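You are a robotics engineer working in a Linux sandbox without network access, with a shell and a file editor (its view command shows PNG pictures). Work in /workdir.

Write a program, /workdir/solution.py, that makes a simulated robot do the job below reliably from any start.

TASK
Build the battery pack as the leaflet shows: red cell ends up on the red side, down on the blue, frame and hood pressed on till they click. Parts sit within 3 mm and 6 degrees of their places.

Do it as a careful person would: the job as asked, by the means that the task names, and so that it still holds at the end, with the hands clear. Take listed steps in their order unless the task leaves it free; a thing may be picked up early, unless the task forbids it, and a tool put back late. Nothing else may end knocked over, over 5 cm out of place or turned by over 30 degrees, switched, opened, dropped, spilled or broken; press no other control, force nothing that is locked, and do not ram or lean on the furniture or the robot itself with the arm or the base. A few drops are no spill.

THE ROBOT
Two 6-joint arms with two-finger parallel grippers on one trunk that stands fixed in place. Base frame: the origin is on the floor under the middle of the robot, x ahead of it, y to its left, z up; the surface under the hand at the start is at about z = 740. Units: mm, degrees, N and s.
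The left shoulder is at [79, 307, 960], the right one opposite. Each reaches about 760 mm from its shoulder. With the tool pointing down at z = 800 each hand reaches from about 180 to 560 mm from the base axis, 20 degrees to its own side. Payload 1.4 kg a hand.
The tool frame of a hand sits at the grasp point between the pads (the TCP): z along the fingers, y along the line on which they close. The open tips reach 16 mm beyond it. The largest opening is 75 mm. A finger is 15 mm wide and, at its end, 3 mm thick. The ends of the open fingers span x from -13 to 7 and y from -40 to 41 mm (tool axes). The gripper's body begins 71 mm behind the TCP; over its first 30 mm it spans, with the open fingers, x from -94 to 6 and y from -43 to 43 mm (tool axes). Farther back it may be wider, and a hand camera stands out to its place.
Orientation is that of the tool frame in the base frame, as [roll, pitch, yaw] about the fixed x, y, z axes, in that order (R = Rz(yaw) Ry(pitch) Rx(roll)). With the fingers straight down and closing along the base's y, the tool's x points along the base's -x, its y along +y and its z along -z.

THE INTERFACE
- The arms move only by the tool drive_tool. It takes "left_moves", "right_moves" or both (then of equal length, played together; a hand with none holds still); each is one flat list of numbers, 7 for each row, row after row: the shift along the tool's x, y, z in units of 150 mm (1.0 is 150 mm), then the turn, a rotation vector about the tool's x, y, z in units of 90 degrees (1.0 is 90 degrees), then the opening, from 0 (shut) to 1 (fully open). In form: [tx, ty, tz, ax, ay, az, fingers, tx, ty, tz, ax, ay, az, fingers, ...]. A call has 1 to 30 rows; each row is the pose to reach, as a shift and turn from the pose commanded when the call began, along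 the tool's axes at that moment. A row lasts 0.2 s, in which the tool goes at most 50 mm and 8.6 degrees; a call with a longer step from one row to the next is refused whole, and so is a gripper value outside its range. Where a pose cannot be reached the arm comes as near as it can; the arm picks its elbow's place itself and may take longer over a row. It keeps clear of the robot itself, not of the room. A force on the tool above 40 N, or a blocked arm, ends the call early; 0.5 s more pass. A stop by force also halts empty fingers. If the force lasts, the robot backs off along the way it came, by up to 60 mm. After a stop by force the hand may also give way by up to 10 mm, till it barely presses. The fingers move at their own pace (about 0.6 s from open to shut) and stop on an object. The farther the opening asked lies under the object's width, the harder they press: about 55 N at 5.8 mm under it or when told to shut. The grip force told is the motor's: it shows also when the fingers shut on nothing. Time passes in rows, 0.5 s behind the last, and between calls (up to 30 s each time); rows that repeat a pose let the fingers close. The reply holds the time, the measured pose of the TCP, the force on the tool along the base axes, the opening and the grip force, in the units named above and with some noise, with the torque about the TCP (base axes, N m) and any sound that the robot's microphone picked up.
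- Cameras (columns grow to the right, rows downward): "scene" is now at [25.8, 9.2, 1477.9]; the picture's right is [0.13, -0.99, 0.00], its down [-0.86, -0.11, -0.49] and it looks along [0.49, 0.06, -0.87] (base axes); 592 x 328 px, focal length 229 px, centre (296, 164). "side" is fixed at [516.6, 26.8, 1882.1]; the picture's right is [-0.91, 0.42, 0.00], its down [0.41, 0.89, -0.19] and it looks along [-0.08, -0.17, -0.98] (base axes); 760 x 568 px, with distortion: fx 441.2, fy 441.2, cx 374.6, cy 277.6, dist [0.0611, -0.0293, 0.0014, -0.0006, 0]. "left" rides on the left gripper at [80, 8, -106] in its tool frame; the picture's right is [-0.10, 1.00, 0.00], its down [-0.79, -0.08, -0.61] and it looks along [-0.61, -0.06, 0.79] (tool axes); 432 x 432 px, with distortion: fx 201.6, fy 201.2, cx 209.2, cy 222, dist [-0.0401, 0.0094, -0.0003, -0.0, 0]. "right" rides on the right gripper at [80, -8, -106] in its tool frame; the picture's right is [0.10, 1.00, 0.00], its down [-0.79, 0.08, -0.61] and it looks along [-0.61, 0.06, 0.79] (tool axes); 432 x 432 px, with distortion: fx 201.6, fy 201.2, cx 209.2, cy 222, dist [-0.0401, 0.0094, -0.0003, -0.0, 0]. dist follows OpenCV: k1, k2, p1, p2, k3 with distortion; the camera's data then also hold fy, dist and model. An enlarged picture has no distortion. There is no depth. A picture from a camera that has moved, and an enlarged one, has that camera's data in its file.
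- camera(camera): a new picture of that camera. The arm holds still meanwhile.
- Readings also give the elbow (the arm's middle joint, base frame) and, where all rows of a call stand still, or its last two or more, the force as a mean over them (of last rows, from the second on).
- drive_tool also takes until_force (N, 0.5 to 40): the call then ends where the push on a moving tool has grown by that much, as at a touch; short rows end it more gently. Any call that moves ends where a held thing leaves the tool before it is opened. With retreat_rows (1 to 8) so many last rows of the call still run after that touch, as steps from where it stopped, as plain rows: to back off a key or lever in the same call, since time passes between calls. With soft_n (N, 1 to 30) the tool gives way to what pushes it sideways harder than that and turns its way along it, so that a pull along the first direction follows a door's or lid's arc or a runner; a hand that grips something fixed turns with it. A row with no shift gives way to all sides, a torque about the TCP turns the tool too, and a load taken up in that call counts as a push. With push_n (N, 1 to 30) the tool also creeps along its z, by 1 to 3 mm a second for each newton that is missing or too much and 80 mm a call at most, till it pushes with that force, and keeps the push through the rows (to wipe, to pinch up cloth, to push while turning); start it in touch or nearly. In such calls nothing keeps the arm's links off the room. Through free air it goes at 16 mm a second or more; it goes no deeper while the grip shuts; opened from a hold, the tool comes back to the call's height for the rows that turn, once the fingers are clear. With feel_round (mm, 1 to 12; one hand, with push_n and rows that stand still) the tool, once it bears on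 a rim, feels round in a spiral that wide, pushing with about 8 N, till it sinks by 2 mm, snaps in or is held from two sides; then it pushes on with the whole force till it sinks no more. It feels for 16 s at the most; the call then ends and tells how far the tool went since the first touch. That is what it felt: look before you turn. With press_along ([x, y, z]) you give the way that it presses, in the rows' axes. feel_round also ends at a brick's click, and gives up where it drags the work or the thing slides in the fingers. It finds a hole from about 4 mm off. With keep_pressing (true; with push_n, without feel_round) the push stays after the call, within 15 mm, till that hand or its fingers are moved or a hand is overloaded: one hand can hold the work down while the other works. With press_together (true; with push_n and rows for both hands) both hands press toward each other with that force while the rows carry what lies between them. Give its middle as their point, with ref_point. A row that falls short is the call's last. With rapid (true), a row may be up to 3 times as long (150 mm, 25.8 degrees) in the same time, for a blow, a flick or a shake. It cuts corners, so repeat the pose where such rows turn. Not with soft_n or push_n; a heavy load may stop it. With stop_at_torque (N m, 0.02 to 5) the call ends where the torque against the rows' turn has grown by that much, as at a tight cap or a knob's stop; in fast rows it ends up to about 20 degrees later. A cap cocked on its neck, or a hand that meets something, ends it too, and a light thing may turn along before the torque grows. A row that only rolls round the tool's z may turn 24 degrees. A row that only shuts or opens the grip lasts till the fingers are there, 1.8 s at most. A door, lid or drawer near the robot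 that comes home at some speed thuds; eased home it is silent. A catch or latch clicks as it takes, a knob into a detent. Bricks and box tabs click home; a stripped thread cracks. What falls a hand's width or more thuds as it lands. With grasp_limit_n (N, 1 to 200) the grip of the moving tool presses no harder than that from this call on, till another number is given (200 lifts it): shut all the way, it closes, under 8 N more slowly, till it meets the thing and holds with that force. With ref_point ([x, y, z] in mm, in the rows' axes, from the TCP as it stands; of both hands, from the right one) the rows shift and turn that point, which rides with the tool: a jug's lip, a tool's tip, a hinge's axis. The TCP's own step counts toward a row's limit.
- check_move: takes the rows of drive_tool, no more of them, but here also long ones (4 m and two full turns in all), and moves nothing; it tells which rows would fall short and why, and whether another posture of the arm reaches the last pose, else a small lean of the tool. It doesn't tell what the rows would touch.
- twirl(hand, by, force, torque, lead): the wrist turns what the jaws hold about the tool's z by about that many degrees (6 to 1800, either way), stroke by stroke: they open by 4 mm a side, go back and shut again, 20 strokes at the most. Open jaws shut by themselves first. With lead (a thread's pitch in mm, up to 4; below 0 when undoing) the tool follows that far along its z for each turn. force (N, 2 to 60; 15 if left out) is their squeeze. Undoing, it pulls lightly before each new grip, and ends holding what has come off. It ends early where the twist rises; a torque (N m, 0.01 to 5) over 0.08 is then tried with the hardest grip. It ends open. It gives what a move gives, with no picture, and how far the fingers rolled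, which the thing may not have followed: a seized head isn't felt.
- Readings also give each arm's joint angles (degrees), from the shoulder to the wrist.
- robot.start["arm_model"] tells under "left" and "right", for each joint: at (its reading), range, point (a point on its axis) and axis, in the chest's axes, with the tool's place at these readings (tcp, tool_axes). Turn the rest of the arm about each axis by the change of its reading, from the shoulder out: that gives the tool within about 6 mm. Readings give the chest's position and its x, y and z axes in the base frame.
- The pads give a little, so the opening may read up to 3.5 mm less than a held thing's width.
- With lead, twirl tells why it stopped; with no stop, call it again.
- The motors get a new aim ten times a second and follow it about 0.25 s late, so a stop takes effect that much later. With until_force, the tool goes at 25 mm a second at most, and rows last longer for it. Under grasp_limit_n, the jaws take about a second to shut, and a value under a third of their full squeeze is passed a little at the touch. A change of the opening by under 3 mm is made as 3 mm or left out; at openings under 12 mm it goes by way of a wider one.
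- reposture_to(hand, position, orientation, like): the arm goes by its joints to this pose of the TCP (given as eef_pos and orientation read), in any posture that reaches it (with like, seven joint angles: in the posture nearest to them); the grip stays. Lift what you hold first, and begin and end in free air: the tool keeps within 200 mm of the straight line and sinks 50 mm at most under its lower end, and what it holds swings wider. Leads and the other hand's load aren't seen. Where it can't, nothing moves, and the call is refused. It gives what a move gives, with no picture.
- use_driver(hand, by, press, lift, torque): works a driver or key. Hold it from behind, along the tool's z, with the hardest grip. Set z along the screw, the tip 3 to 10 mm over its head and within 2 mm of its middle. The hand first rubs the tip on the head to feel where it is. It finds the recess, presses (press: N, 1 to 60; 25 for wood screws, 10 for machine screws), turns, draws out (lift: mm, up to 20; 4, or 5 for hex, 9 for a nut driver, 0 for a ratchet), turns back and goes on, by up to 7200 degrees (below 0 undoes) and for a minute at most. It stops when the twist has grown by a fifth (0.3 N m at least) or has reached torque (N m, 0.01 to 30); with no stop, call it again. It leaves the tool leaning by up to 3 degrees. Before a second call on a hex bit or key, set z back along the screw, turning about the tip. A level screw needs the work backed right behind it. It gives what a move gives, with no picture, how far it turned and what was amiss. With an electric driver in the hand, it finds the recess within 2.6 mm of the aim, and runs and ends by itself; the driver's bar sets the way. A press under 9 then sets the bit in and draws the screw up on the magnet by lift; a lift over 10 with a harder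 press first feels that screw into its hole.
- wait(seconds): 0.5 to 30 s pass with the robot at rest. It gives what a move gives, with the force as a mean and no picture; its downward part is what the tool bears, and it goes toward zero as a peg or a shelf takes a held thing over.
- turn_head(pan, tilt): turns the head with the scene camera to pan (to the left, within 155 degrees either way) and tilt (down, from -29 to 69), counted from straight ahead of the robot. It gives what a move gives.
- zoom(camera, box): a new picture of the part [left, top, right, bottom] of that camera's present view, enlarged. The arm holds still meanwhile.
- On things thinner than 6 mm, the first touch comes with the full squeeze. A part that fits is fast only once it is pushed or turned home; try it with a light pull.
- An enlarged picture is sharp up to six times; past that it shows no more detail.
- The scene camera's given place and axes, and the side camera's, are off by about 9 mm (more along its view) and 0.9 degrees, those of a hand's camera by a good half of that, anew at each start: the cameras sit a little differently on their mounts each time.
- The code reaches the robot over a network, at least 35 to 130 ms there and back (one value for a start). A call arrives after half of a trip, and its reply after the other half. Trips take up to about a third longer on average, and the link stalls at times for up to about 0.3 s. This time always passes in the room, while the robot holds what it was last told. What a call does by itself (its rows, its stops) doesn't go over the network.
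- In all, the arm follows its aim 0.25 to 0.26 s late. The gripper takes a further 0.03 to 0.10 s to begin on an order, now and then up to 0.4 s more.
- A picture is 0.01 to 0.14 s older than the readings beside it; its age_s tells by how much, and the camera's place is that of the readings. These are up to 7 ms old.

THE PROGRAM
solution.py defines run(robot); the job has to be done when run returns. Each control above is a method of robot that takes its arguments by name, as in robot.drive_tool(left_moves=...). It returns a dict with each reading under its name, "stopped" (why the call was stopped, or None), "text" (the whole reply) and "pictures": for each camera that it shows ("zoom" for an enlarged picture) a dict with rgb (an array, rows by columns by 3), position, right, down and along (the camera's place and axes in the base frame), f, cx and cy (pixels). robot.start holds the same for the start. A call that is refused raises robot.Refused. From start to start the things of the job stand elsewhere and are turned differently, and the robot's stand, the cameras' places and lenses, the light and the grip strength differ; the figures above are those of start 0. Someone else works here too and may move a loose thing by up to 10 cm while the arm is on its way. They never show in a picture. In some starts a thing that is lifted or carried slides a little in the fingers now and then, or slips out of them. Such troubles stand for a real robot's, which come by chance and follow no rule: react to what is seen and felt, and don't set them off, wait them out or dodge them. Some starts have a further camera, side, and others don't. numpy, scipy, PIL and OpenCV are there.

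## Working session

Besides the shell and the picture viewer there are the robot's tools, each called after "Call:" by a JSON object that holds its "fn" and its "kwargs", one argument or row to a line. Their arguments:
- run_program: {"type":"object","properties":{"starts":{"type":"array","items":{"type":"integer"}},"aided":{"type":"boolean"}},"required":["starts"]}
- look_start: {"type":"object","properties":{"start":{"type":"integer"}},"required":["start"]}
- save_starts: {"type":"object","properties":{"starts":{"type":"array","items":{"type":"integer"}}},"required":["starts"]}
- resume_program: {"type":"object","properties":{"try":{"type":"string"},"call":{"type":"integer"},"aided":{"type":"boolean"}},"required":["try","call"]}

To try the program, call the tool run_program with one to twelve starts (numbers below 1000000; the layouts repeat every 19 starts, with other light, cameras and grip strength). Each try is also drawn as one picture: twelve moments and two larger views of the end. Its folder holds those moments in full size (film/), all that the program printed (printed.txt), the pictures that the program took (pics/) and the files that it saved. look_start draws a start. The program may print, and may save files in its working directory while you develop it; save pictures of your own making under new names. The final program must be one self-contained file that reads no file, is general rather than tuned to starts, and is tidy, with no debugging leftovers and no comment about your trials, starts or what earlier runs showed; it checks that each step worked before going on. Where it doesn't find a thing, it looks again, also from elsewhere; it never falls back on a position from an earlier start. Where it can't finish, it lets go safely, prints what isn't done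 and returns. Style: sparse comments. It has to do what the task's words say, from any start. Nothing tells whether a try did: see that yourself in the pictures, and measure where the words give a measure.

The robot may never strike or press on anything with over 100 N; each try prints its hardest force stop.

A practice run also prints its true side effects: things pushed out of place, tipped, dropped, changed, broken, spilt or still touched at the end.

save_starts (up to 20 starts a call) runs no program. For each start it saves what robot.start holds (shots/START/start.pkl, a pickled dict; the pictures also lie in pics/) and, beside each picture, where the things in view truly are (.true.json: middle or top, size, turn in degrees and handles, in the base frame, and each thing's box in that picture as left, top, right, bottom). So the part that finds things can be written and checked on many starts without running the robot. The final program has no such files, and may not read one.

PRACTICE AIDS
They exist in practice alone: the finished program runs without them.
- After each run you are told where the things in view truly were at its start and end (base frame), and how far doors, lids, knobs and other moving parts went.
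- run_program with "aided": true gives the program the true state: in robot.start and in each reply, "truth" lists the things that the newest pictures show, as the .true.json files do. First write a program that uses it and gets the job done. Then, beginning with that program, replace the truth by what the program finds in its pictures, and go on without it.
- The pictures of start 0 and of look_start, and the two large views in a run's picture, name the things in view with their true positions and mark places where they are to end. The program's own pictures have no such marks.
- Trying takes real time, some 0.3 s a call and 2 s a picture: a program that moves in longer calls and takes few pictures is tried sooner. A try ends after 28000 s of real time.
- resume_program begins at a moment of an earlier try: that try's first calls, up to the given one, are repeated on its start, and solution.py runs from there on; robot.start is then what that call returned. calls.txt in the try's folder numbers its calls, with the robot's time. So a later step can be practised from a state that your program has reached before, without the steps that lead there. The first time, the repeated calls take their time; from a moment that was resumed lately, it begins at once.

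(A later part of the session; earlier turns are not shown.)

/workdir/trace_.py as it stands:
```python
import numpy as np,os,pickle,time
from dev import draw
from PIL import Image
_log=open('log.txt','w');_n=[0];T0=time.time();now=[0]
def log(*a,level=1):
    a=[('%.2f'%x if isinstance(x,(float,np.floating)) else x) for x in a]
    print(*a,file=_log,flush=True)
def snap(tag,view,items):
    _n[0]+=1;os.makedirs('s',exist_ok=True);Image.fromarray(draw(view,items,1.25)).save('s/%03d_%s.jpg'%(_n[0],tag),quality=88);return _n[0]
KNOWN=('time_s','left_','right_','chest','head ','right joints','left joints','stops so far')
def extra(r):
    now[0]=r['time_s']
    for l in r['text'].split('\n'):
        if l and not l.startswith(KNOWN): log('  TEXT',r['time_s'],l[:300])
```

```bash
cd /workdir && cat job.py
```

```text
from eyes import *  #dev

WITHIN = dict(plus=1.1, minus=1.1, frame=.9, red=.7, blue=.7, board=.9, hood=.7)
# Where the fingertips press on a part: height over its underside, and their opening.
PRESSES = dict(plus=(70, 6), minus=(70, 6), frame=(12, 23), red=(8, 70), blue=(8, 70), board=(18.8, 3), hood=(83, 56))
SNAPPING = ('frame', 'hood')


class Job(Workplace):
    def servo(self, arm, goal, point, look, within, height, turn, tries=4):
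        """Look and correct till the tool's point stands within so many mm of its place in goal()."""
        for attempt in range(tries + 1):
            look()
            error = apply(goal(), point()) - apply(arm.tcp, point())
            twisted = norm(untwist(inv(arm.tcp) @ goal())[3:])
            log('   servo', error, twisted)  #dev
            if norm(error[:2]) < within * (1 + .1 * attempt) and abs(error[2]) < 1.3 * height and twisted < 1.7 * turn:
                return True
            if attempt < tries:
                arm.nudge(goal(), point(), height, turn)
        return False

    def check_hold(self, arm):
        if not any(self.observe(arm, [arm.held], doubt)[0] for doubt in (6, 16)):
            raise Trouble('the %s does not sit in the fingers' % NAMES[arm.held.kind])

    def take(self, thing, hop):
        arm = hop.arm
        turn = inv(thing.T) @ hop.source

        def goal(up):
            return shift(0, 0, up) @ thing.T @ turn @ hop.grip

        def look(doubt=3):
            if not self.observe(arm, [thing], doubt)[0]:
                raise Trouble('the %s is not where it was' % NAMES[thing.kind])
        log('TAKE', thing.kind, arm.name, 'final' if hop.final else 'stage', 'q', ik(arm.side, goal(0))[0], 'cost', hop.cost, now)  #dev
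        self.travel(arm, goal(LIFT), hop.gap)
        look(18)
        arm.glide(goal(22))
        self.servo(arm, lambda: goal(22), lambda: PAD[1], look, 2, 3, 1.5, 3)
        arm.glide(goal(0), 4)
        self.servo(arm, lambda: goal(0), lambda: PAD[1], look, 1.4, .7 if thing.kind == 'frame' else 1.3, 1.2)
        arm.set_fingers(0)
        log('  gripped', arm.width, hop.width)  #dev
        if abs(arm.width - hop.width + 1) > 4:
            raise Trouble('the fingers missed the %s' % NAMES[thing.kind])
        thing.T = thing.T @ turn
        arm.held, arm.hold = thing, inv(thing.T) @ arm.tcp
        self.forget(HOLD, (2, 2, 2, 2, 3, 2))
        arm.glide(shift(0, 0, LIFT) @ arm.tcp, 6, free=False)
        self.check_hold(arm)

    def watch(self, arm, height):
        """Bring the arm to where its camera sees the top of the pack; gives the arm, or None."""
        T = self.beside(arm, self.vantage, apply(self.base.T, (0, 0, height)))
        if T is None:
            return None
        if norm(T[:3, 3] - arm.tcp[:3, 3]) > 40:
            self.move(arm, T, 75)
            log('WATCH', inv(self.base.T) @ arm.tcp @ arm.mount[:, 3], arm.q)  #dev
        return arm if self.observe(arm, [self.base], 14)[0] else None

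    def look_at_pack(self, arm, watcher, doubt=3):
        base, held = self.observe(arm, [self.base, arm.held], doubt) if arm.held.kind != 'hood' else (False, False)
        if not held:
            self.check_hold(arm)
        if not (watcher and all(self.observe(watcher, [self.base, arm.held], doubt)) or base):
            raise Trouble('the base is not seen')

    def let_go(self, arm, gap):
        arm.set_fingers(arm.width + gap)
        arm.held = None
        arm.glide(shift(0, 0, 30) @ arm.tcp, 5, free=False)

    def set_down(self, thing, hop):
        arm = hop.arm
        self.travel(arm, shift(0, 0, LIFT) @ hop.target @ arm.hold)
        self.check_hold(arm)
        arm.glide(shift(0, 0, 8) @ hop.target @ arm.hold)
        arm.glide(shift(0, 0, -3) @ hop.target @ arm.hold, 2, free=False)
        self.carry_on()
        log('  down', untwist(inv(hop.target) @ thing.T))  #dev
        arm.follow([arm.q + arm.offset], free=False)
        thing.T = hop.target
        self.let_go(arm, hop.gap - hop.width)
        self.observe(arm, [thing], 10)

    def insert(self, thing, hop, seat):
        arm, (hover, mouth, release) = hop.arm, HEIGHTS[thing.kind]
        within_pack = inv(self.base.T) @ hop.target
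        cell = thing.kind in CELLS
        aside = np.array([np.sign(seat[0, 3]) * 2.5 * cell, 0])

        def goal(z, off):
            return self.base.T @ shift(*off, z - release) @ within_pack @ arm.hold

        def point():
            return inv(arm.hold)[:3, 3]

        def height():
            return apply(inv(self.base.T) @ arm.tcp, point())[2]

        def poised(off):
            return shift(*arm.downhill(point())[0] * -np.clip(height() - mouth, 2.5, 4.5)) @ goal(mouth, off)

        def look(doubt=3):
            self.look_at_pack(arm, watcher, doubt)

        def is_in():
            look()
            log('  inserted', untwist(inv(self.base.T @ within_pack) @ thing.T), arm.force)  #dev
            return height() < release + min((mouth - release) * .4, 8)
        log('INSERT', thing.kind, 'q', ik(arm.side, goal(mouth, aside))[0], now)  #dev
        self.travel(arm, goal(hover, aside))
        watcher = None if cell else self.watch(self.other(arm), mouth)
        look(14)
        if hover - mouth > 20:
            arm.glide(goal(hover - 3, aside), 4)
            self.servo(arm, lambda: goal(hover - 3, aside), point, look, 1.8, 2.5, .8, 3)
            arm.glide(goal(mouth + 10, aside), 6, free=False)
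            look()
        self.heard = sum(each.clicks for each in self.arms)
        for off in ((0, 0), (0, 0), (.7, 0), (-.7, 0), (0, .7), (0, -.7), (0, 0)):
            arm.glide(poised(off), 3)
            self.servo(arm, lambda: poised(off), point, look, WITHIN[thing.kind], 1.2, .6, 7)
            arm.sink(point(), height() - mouth + 3)
            log('  sunk', height() - mouth)  #dev
            if mouth - release > 10:
                arm.glide(goal(release, off), 3, free=False)
            if height() > release + 1.5:
                arm.push(2.2, point())
            if is_in():
                break
            arm.glide(goal(mouth + 7, off), 4, free=False)
            look()
        else:
            raise Trouble('the %s does not go in' % NAMES[thing.kind])
        self.let_go(arm, 8)
        self.loose.remove(thing)
        self.settle(thing, seat, watcher or arm)

    def misfit(self, arm, thing, seat):
        """Pose of a part against its seat, or None if it is not seen there."""
        thing.T, most = self.base.T @ seat, HEIGHTS[thing.kind][1] - seat[2, 3] + 2
        view = arm.look(self.frame_points([self.base, thing], 8))
        self.placed.append(thing)
        self.locate(arm, view, self.base, 5)
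        self.placed.remove(thing)
        seen, quality, _ = self.find(arm, view, thing, 2.5, [[shift(0, 0, z) @ thing.T for z in np.arange(0, most, 2.5)]])
        n = snap('seated', view, [(thing.shape, seen, self.occluders(arm, view, thing))])  #dev
        error = untwist(inv(thing.T) @ view.cam @ seen)
        log('  seated', n, thing.kind, quality, error)  #dev
        return error if quality > .35 else None

    def press(self, thing, seat, proud, eye):
        """Press on a part with the fingertips, harder each time if it has to click; gives the arm that did it."""
        top, width = PRESSES[thing.kind]
        thing.T = self.base.T @ seat
        yaw = np.arctan2(self.base.T[1, 0], self.base.T[0, 0]) / DEG
        swings = range(-60, 61, 10) if thing.kind in CELLS else (0,) if thing.kind in ('red', 'blue') else (-10, 0, 10)
        cost, arm, T = self.fingertips(thing, apply(thing.T, (0, 0, top + proud)), yaw + np.array(swings), width)
        if np.isinf(cost):
            raise Trouble('no hand reaches the %s to press it' % NAMES[thing.kind])
        T = inv(self.base.T) @ T

        def goal(up):
            return self.base.T @ shift(0, 0, up) @ T

        def look(doubt=3):
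            self.observe(arm, [thing if thing.kind == 'hood' else self.base], doubt)
        log('PRESS', thing.kind, arm.name, ik(arm.side, goal(0))[0], now)  #dev
        thing.T = shift(0, 0, proud) @ thing.T
        self.placed.append(thing)
        (self.travel if arm is eye else self.move)(arm, goal(25), width)
        look(8)
        arm.glide(goal(6), 4)
        self.servo(arm, lambda: goal(6), lambda: PAD[1], look, 2, 2.5, 1.5, 3)
        arm.glide(goal(0), 3, free=False)
        for force in (4, 14, 20, 25, 30, 34) if thing.kind in SNAPPING else (4,):
            if not self.clicked():
                arm.push(force, PAD[1])
        arm.glide(goal(25), 5, free=False)
        self.placed.remove(thing)
        return arm

    def clicked(self):
        return sum(arm.clicks for arm in self.arms) > self.heard

    def settle(self, thing, seat, eye):
        """Press the part home where it needs that, and see that it sits."""
        for attempt in range(4):
            error = self.misfit(eye, thing, seat)
            if error is None:
                break
            if abs(error[2]) < 1.8 and (thing.kind not in SNAPPING or self.clicked()):
                if thing.kind in CELLS or thing.kind == 'frame':
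                    self.base.shape = self.base.shape.joined(thing.shape, seat[:3, 3])
                else:
                    self.placed.append(thing)
                return
            arm = self.press(thing, seat, max(error[2], 0), eye)
            if thing.kind in CELLS:
                eye = arm
            elif arm is eye:
                self.placed.append(thing)
                self.watch(eye, HEIGHTS[thing.kind][1])
                self.placed.remove(thing)
        raise Trouble('the %s does not sit in its place' % NAMES[thing.kind])

    def choose(self, kind, seat):
        things = [t for t in self.loose if t.kind == kind]
        for depth in (0, 2):
            hops = [(t, self.plan(t, seat, depth)) for t in things]
            hops = [(t, hop) for t, hop in hops if hop]
            if hops:
                return min(hops, key=lambda c: c[1].cost + 1.5 * c[1].arm.parked)
        raise Trouble('no grip reaches the %s' % NAMES[kind])

    def build(self):
        skipped, self.todo = self.todo[:SKIP], self.todo[SKIP:]  #dev
        if FROM:  #dev
            S = Survey(View(stitch(*pickle.load(open('/workdir/runs/%s/survey0.pkl' % FROM, 'rb')))))  #dev
            self.base, self.walls, self.bench = S.find_base(), S.walls, cv2.convexHull(S.xy[S.bench].astype(np.float32))  #dev
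        for kind, seat in skipped:  #dev
            if kind in CELLS or kind == 'frame': self.base.shape = self.base.shape.joined(SHAPES[kind], seat[:3, 3])  #dev
            else: self.placed.append(Thing(kind, self.base.T @ seat))  #dev
        self.survey()
        for arm in self.arms:
            self.calibrate(arm)
        while self.todo:
            kind, seat = self.todo[0]
            thing, hop = self.choose(kind, seat)
            self.take(thing, hop)
            if hop.final:
                self.insert(thing, hop, seat)
                self.todo.pop(0)
                if len(self.todo) <= STOP: break  #dev
            else:
                self.set_down(thing, hop)
        for arm in self.arms:
            self.park(arm)


def run(robot):
    Job(robot).build()
```

```bash
cd /workdir && cat arm.py
```

```text
from plan import *  #dev
from trace_ import *  #dev

PLAY = np.array([.3, .5, .5, .6, .35, .3])  # degrees by which a joint trails its command
WEIGHTS = dict(plus=.68, minus=.68, frame=.3, red=.3, blue=.3, board=.2, hood=.6)


class Trouble(Exception):
    """A step went wrong and has to be begun again."""


class Arm:
    """One arm. Its true joints are the readings plus an offset that the pictures teach."""

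    def __init__(self, robot, name):
        self.robot, self.name, self.side = robot, name, 1 if name == 'left' else -1
        self.offset, self.lead = np.zeros(6), np.array([-PLAY, PLAY])
        self.held, self.hold, self.clicks = None, None, 0
        self.note(robot.start)
        self.aim, self.opening, self.unsure, self.seen_at = self.q, 75., True, self.q
        if name not in robot.start.get('pictures', {}): robot.start.setdefault('pictures', {}).update(robot.camera(camera=name)['pictures'])  #dev
        self.lens = robot.start['pictures'][name]
        self.mount = inv(fk(self.side, self.q)) @ camera_pose(self.lens)
        self.hand, self.calibrated, self.parked = Hand(self.mount[:3, 3]), False, False

    def note(self, reply):
        turn = Rotation.from_euler('xyz', reply[self.name + '_orientation'], degrees=True)
        self.q = ik(self.side, pose(turn.as_matrix(), reply[self.name + '_eef_pos']))[0]
        self.width = reply[self.name + '_width']
        self.force = np.array(reply.get(self.name + '_mean force', reply[self.name + '_ft_force']))
        self.reply = reply

    @property
    def tcp(self):
        return fk(self.side, self.q + self.offset)

    def reach(self, T):
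        q, room = ik(self.side, T)
        read = q - self.offset
        bend = np.maximum(read[..., 2] - 13.76, 0) * DEG
        return q, np.minimum(np.minimum(room, 516 * (1 - np.cos(bend / 2)) + 3),
                             2 * np.minimum(read - JOINT_LOW, JOINT_HIGH - read).min(-1))

    def jump(self, q):
        T = fk(self.side, q)
        self.note(self.robot.reposture_to(hand=self.name, position=T[:3, 3].tolist(),
                                          orientation=Rotation.from_matrix(T[:3, :3]).as_euler('xyz', degrees=True).tolist()))
        self.aim, self.unsure = q, False

    def drive(self, aims, opening=None):
        """Command these joint angles, one row each."""
        self.opening = self.opening if opening is None else float(np.clip(opening, 0, 75))
        rows, last = [], self.aim
        for aim in aims:
            step = untwist(inv(fk(self.side, last)) @ fk(self.side, aim))
            rows += list(np.linspace(last, aim, 2 + int(max(norm(step[:3]) / 46, norm(step[3:]) / 8)))[1:])
            last = aim
        for part in np.array_split(rows, -(-len(rows) // 28)):
            back = inv(fk(self.side, self.aim))
            moves = [np.r_[untwist(back @ fk(self.side, aim)) / ((150,) * 3 + (90,) * 3), self.opening / 75] for aim in part]
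            self.note(self.robot.drive_tool(**{self.name + '_moves': np.concatenate(moves).tolist()}))
            self.aim, self.parked = part[-1], False
            self.clicks += bool(re.search('heard:.*(snap|click)', self.reply['text']))
            extra(self.reply)  #dev
            if self.reply['stopped']:
                self.aim, self.unsure = self.q, True
                raise Trouble('the %s arm was stopped' % self.name)

    def give(self, force, point, q=None):
        """How far the command must lie beyond the joints for the tool's point to push with that force."""
        return jacobian(self.side, self.q + self.offset if q is None else q, point)[:3].T @ force / STIFFNESS

    def follow(self, qs, opening=None, free=True):
        """Move through these true postures, leading each joint by its play."""
        sag = 0
        if self.held:
            sag = self.give((0, 0, WEIGHTS[self.held.kind]), apply(inv(self.hold), self.held.middle), qs[-1])
        qs = np.array(qs) - self.offset
        still = np.abs(qs - self.q).max(0) < .05
        lead, last, aims = np.clip(self.aim - self.q - sag, *self.lead), self.q, []
        lead[2:4] = self.lead[:, 2:4].mean(0)
        for q in qs:
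            moving = (np.abs(q - last) > .004) & ~still
            lead = np.where(moving, np.where(q > last, self.lead[1], self.lead[0]), lead)
            aims.append(np.where(still, self.q, q) + lead + sag)
            last = q
        before = self.q
        self.drive(aims + aims[-1:], opening)
        lag = self.aim - self.q - sag
        if free and not self.unsure:
            for way, known in zip((-1, 1), self.lead):
                sure = (lead == known) & ~still & (np.abs(lag - known) < 1.2)
                known[sure] += ((lag - known) * np.where(np.abs(self.q - before) < .1, .7, .3))[sure]
                known[:] = way * np.clip(way * known, -.3, 1.5)
        log('    mv', self.name[0], 'dq', last - before, 'err', self.q - last, 'lag', lag, level=2)  #dev
        log('    LAG', self.side, *(self.q), *np.sign(lead - self.lead.mean(0)) * ~still, *lag, *(last - before), int(free), int(bool(self.held)))  #dev

    def glide(self, T, pace=8, **how):
        """Straight to T, gently at both ends; pace is in mm or twice degrees for a row."""
        start = self.tcp
        step = untwist(inv(start) @ T)
        t = np.linspace(0, 1, 4 + int(1.5 * max(norm(step[:3]), 2 * norm(step[3:])) / pace))[1:]
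        qs, room = ik(self.side, np.array([start @ twist(step * k) for k in t * t * (3 - 2 * t)]))
        if room.min() < -3:
            raise Trouble('a pose is out of the reach of the %s arm' % self.name)
        self.follow(qs, **how)

    def sweep(self, qs, opening=None):
        """Along a planned path, gently at both ends."""
        qs = np.r_[[self.q + self.offset], qs]
        Ts = np.array([fk(self.side, q) for q in qs])
        far = np.maximum(norm(np.diff(Ts[:, :3, 3], axis=0)), 5 * np.abs(np.diff(qs, axis=0)).max(1))
        far = np.r_[0, np.cumsum(far)]
        t = np.linspace(0, 1, 5 + int(far[-1] / (18 if self.held else 24)))[1:]
        at = far[-1] * t * t * (3 - 2 * t)
        self.follow(np.array([np.interp(at, far, joint) for joint in qs.T]).T, opening)

    def nudge(self, T, point, height, turn):
        """Bring a point of the tool to its place in T with as few joints as the leeway in height and turn allows."""
        q = self.q + self.offset
        now, goal = self.tcp @ shift(*point), T @ shift(*point)
        wanted = np.r_[goal[:3, 3] - now[:3, 3], now[:3, :3] @ untwist(inv(now) @ goal)[3:]]
        leeway = np.array([.25, .25, height, turn, turn, turn])
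        J = jacobian(self.side, q, point) / leeway[:, None]
        for joints in ([4, 5], [2, 4, 5], [1, 2, 4, 5], [1, 2, 3, 4, 5], [0, 1, 2, 4, 5], [0, 1, 2, 3, 4, 5]):
            step = np.zeros(6)
            step[joints] = np.linalg.lstsq(J[:, joints], wanted / leeway, rcond=1e-4)[0]
            if np.abs(J @ step - wanted / leeway).max() < 1:
                break
        if np.abs(step).max() > 4:
            return self.glide(T, 4)
        self.follow([q + step * k for k in (.1, .4, .8, 1)])

    def downhill(self, point):
        """Shift of a point of the tool for each mm that the shoulder alone lowers it, and the degrees that takes."""
        way = jacobian(self.side, self.q + self.offset, point)[:3, 1]
        return way / -way[2], 1 / -way[2]

    def sink(self, point, depth):
        """Lower a point with the shoulder alone, as the wrist sticks and jumps."""
        step = np.eye(6)[1] * self.downhill(point)[1] * depth
        self.follow([self.q + self.offset + step * k for k in np.linspace(0, 1, 6)[1:]], free=False)

    def push(self, force, point):
        """Press down with a point of the tool and ease off again."""
        per_newton = self.give((.08 * (force > 8), 0, -1), point)
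        ramp = force * np.array([.1, .3, .55, .8, 1, 1, 1, 1])
        start = apply(self.tcp, point)  #dev
        self.drive([self.q + per_newton * f for f in np.r_[ramp, np.minimum(force, (force * .6, force * .3, 2))]])
        self.drive([self.q] * 2)
        log('    push', force, 'moved', apply(self.tcp, point) - start, 'clicks', self.clicks)  #dev

    def set_fingers(self, opening):
        self.drive([self.aim] * 4, opening)

    def zoom(self, box):
        view = View(self.robot.zoom(camera=self.name, box=[float(v) for v in box])['pictures']['zoom'])
        view.cam = self.tcp @ self.mount
        return view

    def look(self, points):
        """An enlarged picture that holds these points of the room."""
        X = apply(inv(self.tcp @ self.mount), points)
        uv = X[:, :2] / np.maximum(X[:, 2:], 20) * self.lens['f'] + (self.lens['cx'], self.lens['cy'])
        size = np.array(self.lens['rgb'].shape[1::-1])
        lo, hi = np.clip(uv.min(0), 0, size), np.clip(uv.max(0), 0, size)
        side = np.clip((hi - lo).max() + 8, 76, size.min() - 60)
        corner = np.clip((lo + hi - side) / 2, 0, size - side)
        return self.zoom(np.r_[corner, corner + side])

    def find_mount(self):
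        """Where the camera truly sits, from how it sees the fingers."""
        self.set_fingers(55)
        centre = np.array([self.lens['cx'], self.lens['cy']])
        view = self.zoom(np.r_[centre - (75, 55), centre + (75, 95)])
        shape, T = finger_outline(self.width), inv(self.mount)
        guess = slide(view, shape, [shift(0, 0, z) @ T for z in range(-18, 19, 3)], 70)
        T, quality, _ = refine(view, shape, guess, (6, 6, 6, .5, .5, .5), reach=(8, 5, 3, 3), prior=T)
        log('mount', self.name, untwist(self.mount @ T), quality)  #dev
        snap('mount', view, [(shape, T)])  #dev
        if quality > .55:
            self.mount, self.calibrated = inv(T), True
            self.hand = Hand(self.mount[:3, 3])
        return self.calibrated
```

```bash
cd /workdir && cat eyes.py kin.py
```

```text
from arm import *  #dev

PARK = np.array([85, -10, 80, 75, 0, 0.])
# What the filter estimates: joint offsets, the places of the base and of a loose thing, and the seat of a part in the fingers.
JOINTS, BASE, LOOSE, HOLD = np.arange(12).reshape(2, 6), np.arange(12, 15), np.arange(15, 18), np.arange(18, 24)


class Workplace(Planner):
    """Keeps the planner's knowledge up to date from the cameras."""

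    def __init__(self, robot):
        super().__init__()
        self.robot, self.arms = robot, [Arm(robot, 'left'), Arm(robot, 'right')]
        self.todo, self.pairs = list(SEATS), {}
        self.doubt = np.diag(np.r_[[1, 1.5, 1.5, 2, 2, 2] * 2, 25, 25, 2, np.zeros(9)] ** 2.)

    def other(self, arm):
        return self.arms[arm is self.arms[0]]

    def travel(self, arm, goal, opening=None):
        self.park(self.other(arm))
        self.move(arm, goal, opening)

    def beside(self, arm, plan, *args):
        """Plan for one arm with the other one's hand in the way."""
        other = self.other(arm)
        self.hands = [] if other.parked else [Thing('hand', other.tcp, gripper_shape(other.width, True))]
        self.hands += [Thing(other.held.kind, other.tcp @ inv(other.hold))] if other.held else []
        result, self.hands = plan(arm, *args), []
        return result

    def move(self, arm, goal, opening=None):
        path = self.beside(arm, self.path, goal)
        if path is None:
            raise Trouble('there is no clear way for the %s arm' % arm.name)
        arm.sweep(path, opening)
        if arm.unsure:
            try:
                arm.jump(arm.q)
            except self.robot.Refused:
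                pass

    def park(self, arm):
        if not arm.parked:
            q = PARK * (arm.side, 1, 1, 1, 1, 1)
            if self.base:
                self.move(arm, fk(arm.side, q))
            else:
                arm.jump(q)
            arm.parked = True

    def head_view(self, pan, tilt):
        self.robot.turn_head(pan=pan, tilt=tilt)
        full = self.robot.camera(camera='scene')['pictures']['scene']
        view = View(full)
        uv = view.pixel(apply(inv(view.cam), grid((160, 870), (-660, 730), (TABLE, TABLE + 75))))
        lo, hi, size = np.maximum(uv.min(0), 0), np.minimum(uv.max(0), view.size), view.size * view.f / 800
        count = np.ceil((hi - lo - 6) / (size - 6)).astype(int)
        corners = grid(*(np.linspace(lo[i], hi[i] - size[i], count[i]) for i in (0, 1)), 0)[:, :2]
        tiles = [self.robot.zoom(camera='scene', box=np.r_[c, c + size].tolist())['pictures']['zoom'] for c in corners]
        pickle.dump((full, tiles), open('survey%d.pkl' % len(glob.glob('survey*')), 'wb'))  #dev
        return View(stitch(full, tiles))

    def survey(self):
        """Find the base and all parts that are not yet in the pack."""
        for arm in self.arms:
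            self.park(arm)
        kinds, best = [kind for kind, _ in self.todo], []
        for pan, tilt in ((0, 55), (20, 62), (-20, 48)):
            survey = Survey(self.head_view(pan, tilt))
            if not self.base:
                self.base = survey.find_base()
                if not self.base:
                    continue
                self.walls = survey.walls
                self.bench = cv2.convexHull(survey.xy[survey.bench].astype(np.float32))
            back = self.base.rough @ inv(self.base.T)
            pack = [Thing(t.kind, back @ t.T, t.shape) for t in [self.base] + self.placed]
            best = max(best, survey.find_parts(kinds, pack), key=len)
            if sum(t.kind != 'holder' for t in best) == len(kinds):
                break
        self.loose = best
        if self.base:
            self.align()
        log('survey', [(t.kind, np.round(t.centre[:2]).astype(int).tolist(), int(lean(t.T))) for t in self.loose])  #dev

    def align(self):
        """Correct what the head camera saw by what the hand cameras have seen since."""
        self.pairs['base'] = (self.base.rough[:2, 3], self.base.T[:2, 3])
        head, hand = np.moveaxis(list(self.pairs.values()), 1, 0)

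        def kernel(a, b):
            return 25 ** 2 + (a - head[0]) @ (b - head[0]).T * .02 ** 2
        weights = np.linalg.solve(kernel(head, head) + 9 * np.eye(len(head)), hand - head)
        for thing in self.loose + self.walls:
            if thing.rough is not None:
                thing.T = shift(*(kernel(thing.rough[None, :2, 3], head) @ weights)[0], 0) @ thing.rough

    def occluders(self, arm, view, thing):
        eye, far = inv(view.cam), norm(thing.centre - view.cam[:3, 3]) + 80
        out = [(t.shape, eye @ t.T) for t in [self.base] + self.placed + self.loose
               if t is not thing and t.kind != 'hood' and norm(t.centre - view.cam[:3, 3]) < far]
        return out + [(gripper_shape(each.width, each is not arm), eye @ each.tcp) for each in self.arms
                      if each is arm or not each.parked]

    @staticmethod
    def frame_points(things, margin):
        corners = np.vstack([apply(t.T, t.shape.corners() * ((.65, .7, 1) if t.kind == 'base' else 1)) for t in things])
        return (corners[:, None] + margin * np.r_[np.eye(3), -np.eye(3)]).reshape(-1, 3)

    def find(self, arm, view, thing, doubt, choices):
        """Fit a thing that lies within doubt mm of a pose in one of these lists; gives its pose in the camera's frame."""
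        others, eye = self.occluders(arm, view, thing), inv(view.cam)
        middle = apply(eye, thing.centre)
        way, pixels, best = middle / norm(middle), view.f / norm(middle), (None, -1, None)
        spread = np.r_[[max(doubt, 3)] * 3, [2.5 if doubt > 5 or thing is arm.held else 1.5] * 3]
        for poses in choices:
            poses = [eye @ T for T in poses]
            if doubt > 5:
                rolls = (0, -3, 3) if doubt > 15 else (0,)
                poses = [shift(*way * d) @ twist(np.r_[0, 0, 0, way * roll]) @ T for T in poses for roll in rolls
                         for d in np.linspace(-doubt, doubt, 5 if doubt > 15 else 3) * .7]
            T = slide(view, thing.shape, poses, doubt * pixels, others)
            fit = refine(view, thing.shape, T, spread, others, (9, 6, 4, 3) if doubt > 5 else (6, 4, 3))
            best = max(best, fit, key=lambda c: c[1])
            if best[1] > .66:
                break
        return best

    @staticmethod
    def swung(arm, thing):
        """Lists of poses to try for a thing: as it is known, then turned ever farther about the fingers or on the bench."""
        pivot = apply(arm.tcp, (0, 0, 11)) if thing is arm.held else thing.centre

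        def turned(axis, angles):
            return [shift(*pivot) @ twist(np.r_[0, 0, 0, axis * a]) @ shift(*-pivot) @ thing.T for a in angles]
        choices = [[thing.T]]
        if thing.kind not in CELLS and thing.kind != 'base':
            choices += [turned(thing.T[:3, 2] if thing is arm.held else np.eye(3)[2], (a, -a)) for a in (6, 12, 18, 24)]
        if thing is arm.held:
            choices += [turned(arm.tcp[:3, 1], (a, -a)) for a in (7, 14, 22, 30)]
        return choices

    def carry_on(self):
        for arm in self.arms:
            if arm.held:
                arm.held.T = arm.tcp @ inv(arm.hold)

    def observe(self, arm, things, doubt):
        """Take a picture of these things, which lie within doubt mm of their known places; tells which were seen."""
        self.carry_on()
        view = arm.look(self.frame_points(things, max(doubt, 4)))
        self.carry_on()
        return [self.locate(arm, view, thing, doubt if thing is things[0] else min(doubt, 6)) for thing in things]

    def locate(self, arm, view, thing, doubt):
        seen, quality, information = self.find(arm, view, thing, doubt, self.swung(arm, thing)[:None if doubt > 5 else 1])
        n = snap(thing.kind, view, [(thing.shape, seen, self.occluders(arm, view, thing))])  #dev
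        log('  see', n, arm.name[0], thing.kind, 'q', quality, 'moved', untwist(inv(thing.T) @ view.cam @ seen))  #dev
        rough = thing.rough
        if quality < (.33 if thing is self.base else .42) or not self.learn(arm, thing, seen, information):
            return False
        view.cam = arm.tcp @ arm.mount
        self.carry_on()
        log('      offset', arm.offset, 'at', thing.T[:3, 3], 'left', untwist(inv(thing.T) @ view.cam @ seen), level=2)  #dev
        if thing is not self.base and rough is not None:
            if norm(thing.T[:2, 3] - rough[:2, 3] - self.base.T[:2, 3] + self.base.rough[:2, 3]) < 25:
                self.pairs[len(self.pairs)] = (rough[:2, 3], thing.T[:2, 3])
            thing.rough = None
        self.align()
        return True

    def forget(self, slots, spread):
        self.doubt[slots], self.doubt[:, slots] = 0, 0
        self.doubt[slots, slots] = np.square(spread)

    def learn(self, arm, thing, seen, information):
        """Kalman step from the pose of a thing in the arm's camera."""
        holder = next((each for each in self.arms if each.held is thing), None)
        self.forget(LOOSE, (50, 50, 30))
        for each, joints in zip(self.arms, JOINTS):
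            moved, each.seen_at = np.abs(each.q - each.seen_at), each.q
            if moved.max() > .03:
                self.doubt[joints, joints] += (.05 + np.minimum(moved, .5) * (.3, .1, .1, .15, .2, .2)) ** 2
                self.doubt[joints, joints] += min(.006 * norm(moved), .5) ** 2
                self.doubt[HOLD, HOLD] += np.square([.3, .15, .3, .5, .8, .5]) * bool(each.held)

        def tcp(each, x):
            return fk(each.side, each.q + each.offset + x[JOINTS[self.arms.index(each)]])

        def slid(T, x):
            return pose(rz(x[2]), T[:3, 3] + (x[0], x[1], 0)) @ pose(T[:3, :3])

        def hold(x):
            return holder.hold @ shift(0, 0, 11) @ twist(x[HOLD]) @ shift(0, 0, -11)

        def miss(x):
            place = tcp(holder, x) @ inv(hold(x)) if holder else slid(thing.T, x[BASE if thing is self.base else LOOSE])
            return untwist(inv(place) @ tcp(arm, x) @ arm.mount @ seen)
        error = miss(np.zeros(24))
        J = np.array([miss(step) - error for step in np.eye(24) * .01]).T * 100
        ray = np.r_[inv(seen)[:3, 3] - thing.middle, 0, 0, 0]
        noise = np.linalg.inv(information) + np.diag([.15, .15, .15, .2, .2, .2]) ** 2 + np.outer(ray, ray) * .005 ** 2
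        S = np.linalg.inv(J @ self.doubt @ J.T + noise)
        if holder is arm and error @ S @ error > 25:
            log('  SLIP', error @ S @ error)  #dev
            self.forget(HOLD, (8, 2, 8, 8, 15, 8))
            S = np.linalg.inv(J @ self.doubt @ J.T + noise)
        if error @ S @ error > 60:
            log('  GATE', error @ S @ error)  #dev
            return False
        gain = self.doubt @ J.T @ S
        x, keep = -gain @ error, np.eye(24) - gain @ J
        self.doubt = keep @ self.doubt @ keep.T + gain @ noise @ gain.T
        if thing is not self.base and not holder:
            thing.T = slid(thing.T, x[LOOSE])
        if holder:
            holder.hold = hold(x)
        for each, joints in zip(self.arms, JOINTS):
            each.offset = each.offset + x[joints]
        before, self.base.T = self.base.T, slid(self.base.T, x[BASE])
        for part in self.placed:
            part.T = self.base.T @ inv(before) @ part.T
        return True

    def calibrate(self, arm):
        """Find the camera's mount from the fingers, then the joint offsets from views of the base."""
        for x, y, z in ((290, 310, 190), (270, 200, 200), (300, 380, 210)):
            if not arm.calibrated:
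                self.travel(arm, pose(tool(0, -12), (x, y * arm.side, TABLE + z)), 55)
                arm.find_mount()
        toward = self.base.centre[:2] - (60, 300 * arm.side)
        azimuth, seen = np.arctan2(toward[1], toward[0]) / DEG, 0
        for swing, tilt, roll in ((0, 15, 0), (-25, 30, 25), (25, 30, -25), (0, 35, 0), (10, 5, 0)):
            R = tool(azimuth + swing, tilt, roll)
            for distance in range(230, 480, 20):
                T = pose(R, self.base.centre - rz(azimuth + swing) @ (.77, 0, -.64) * distance - R @ arm.mount[:3, 3])
                if seen < 3 and arm.reach(T)[1] > 12 and self.clearance(arm, T[None], np.array([55.]), gains=False)[0] > 35:
                    self.travel(arm, T)
                    seen += self.observe(arm, [self.base], 20 if seen else 45)[0]
                    break
        if not arm.calibrated or not seen:
            raise Trouble('the %s camera does not see its fingers and the base' % arm.name)
"""Builds the battery pack: cells, frame, bus bars, board and hood, each guided home by a hand camera."""
import re

import cv2
import numpy as np
from scipy.spatial.transform import Rotation

DEG = np.pi / 180
TABLE = 740.
JOINT_LOW = np.array([-140, -88, 2, -88, -80, -118])
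JOINT_HIGH = np.array([140, 118, 175, 88, 80, 118])
STIFFNESS = np.array([80, 80, 80, 10, 10, 10]) * 1000 * DEG ** 2  # N mm for a degree squared
WRIST = np.array([44, 0, 166.3])


def rx(a):
    c, s = np.cos(a * DEG), np.sin(a * DEG)
    return np.array([[1, 0, 0], [0, c, -s], [0, s, c]])


def ry(a):
    c, s = np.cos(a * DEG), np.sin(a * DEG)
    return np.array([[c, 0, s], [0, 1, 0], [-s, 0, c]])


def rz(a):
    c, s = np.cos(a * DEG), np.sin(a * DEG)
    return np.array([[c, -s, 0], [s, c, 0], [0, 0, 1]])


def pose(R=None, p=(0, 0, 0)):
    T = np.eye(4)
    if R is not None:
        T[:3, :3] = R
    T[:3, 3] = p
    return T


def shift(x, y, z):
    return pose(None, (x, y, z))


def inv(T):
    return pose(T[:3, :3].T, -T[:3, :3].T @ T[:3, 3])


def twist(v):
    return pose(Rotation.from_rotvec(np.array(v[3:], float), degrees=True).as_matrix(), v[:3])


def untwist(T):
    return np.r_[T[:3, 3], Rotation.from_matrix(T[:3, :3]).as_rotvec(degrees=True)]


def apply(T, P):
    return np.asarray(P, float) @ T[:3, :3].T + T[:3, 3]


def norm(v):
    return np.linalg.norm(v, axis=-1)


def lean(T):
    return np.arccos(np.clip(T[2, 2], -1, 1)) / DEG


def grid(xs, ys, zs):
    return np.array(np.meshgrid(xs, ys, zs, indexing='ij'), float).reshape(3, -1).T


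def tool(azimuth, tilt, roll=0):
    """Fingers down, then tilted outward toward the azimuth."""
    return rz(azimuth) @ ry(180 - tilt) @ rz(roll)


def fk(side, q):
    R = rz(q[0])
    p = np.array([60, 300 * side, 960.]) + R @ (20, 0, 0)
    for angle, link in zip(q[1:4], ((0, 0, 264), (-60, 0, 245), (0, 0, 74))):
        R = R @ ry(angle)
        p = p + R @ link
    R = R @ rx(q[4]) @ rz(q[5])
    return pose(R, p + R @ WRIST)


def ik(side, T):
    """Joint angles for one pose or many, and how much room (about mm) they leave to the arm's limits."""
    R = T[..., :3, :3]
    x, y, z = np.moveaxis(T[..., :3, 3] - R @ WRIST - (60, 300 * side, 960), -1, 0)
    azimuth = np.arctan2(y, x)
    c, s = np.cos(azimuth)[..., None], np.sin(azimuth)[..., None]
    ahead, left = c * R[..., 0, :] + s * R[..., 1, :], c * R[..., 1, :] - s * R[..., 0, :]
    pitch = np.arctan2(ahead[..., 2], R[..., 2, 2]) % (2 * np.pi)
    r, z = np.hypot(x, y) - 20 - 74 * np.sin(pitch), z - 74 * np.cos(pitch)
    upper, fore, span = 264, 252.24, np.hypot(r, z)
    bend = np.arccos(np.clip((span ** 2 - upper ** 2 - fore ** 2) / (2 * upper * fore), -1, 1))
    shoulder = np.arctan2(r, z) - np.arctan2(fore * np.sin(bend), upper + fore * np.cos(bend))
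    elbow = bend + 13.76 * DEG
    q = np.stack([azimuth, shoulder, elbow, pitch - shoulder - elbow, -np.arcsin(np.clip(left[..., 2], -1, 1)),
                  np.arctan2(left[..., 0], left[..., 1])], -1) / DEG
    return q, np.minimum(upper + fore - span, 2 * np.minimum(q - JOINT_LOW, JOINT_HIGH - q).min(-1))


def forearm(side, q):
    """Points along the forearm, for one posture or many."""
    azimuth, shoulder, elbow = np.moveaxis(q[..., :3, None] * DEG, -2, 0)
    part = 252.24 * np.array([0, .33, .67, 1])
    r = 20 + 264 * np.sin(shoulder) + part * np.sin(shoulder + elbow - 13.76 * DEG)
    z = 960 + 264 * np.cos(shoulder) + part * np.cos(shoulder + elbow - 13.76 * DEG)
    return np.stack([60 + r * np.cos(azimuth), 300 * side + r * np.sin(azimuth), z], -1)


def jacobian(side, q, point=(0, 0, 0)):
    """Shift (mm) of a point of the tool and its turn (degrees), in base axes, for each degree of each joint."""
    T = fk(side, q) @ shift(*point)
    local = np.array([untwist(inv(T) @ fk(side, q + step) @ shift(*point)) for step in np.eye(6) * .01]).T * 100
    return np.r_[T[:3, :3] @ local[:3], T[:3, :3] @ local[3:]]
```

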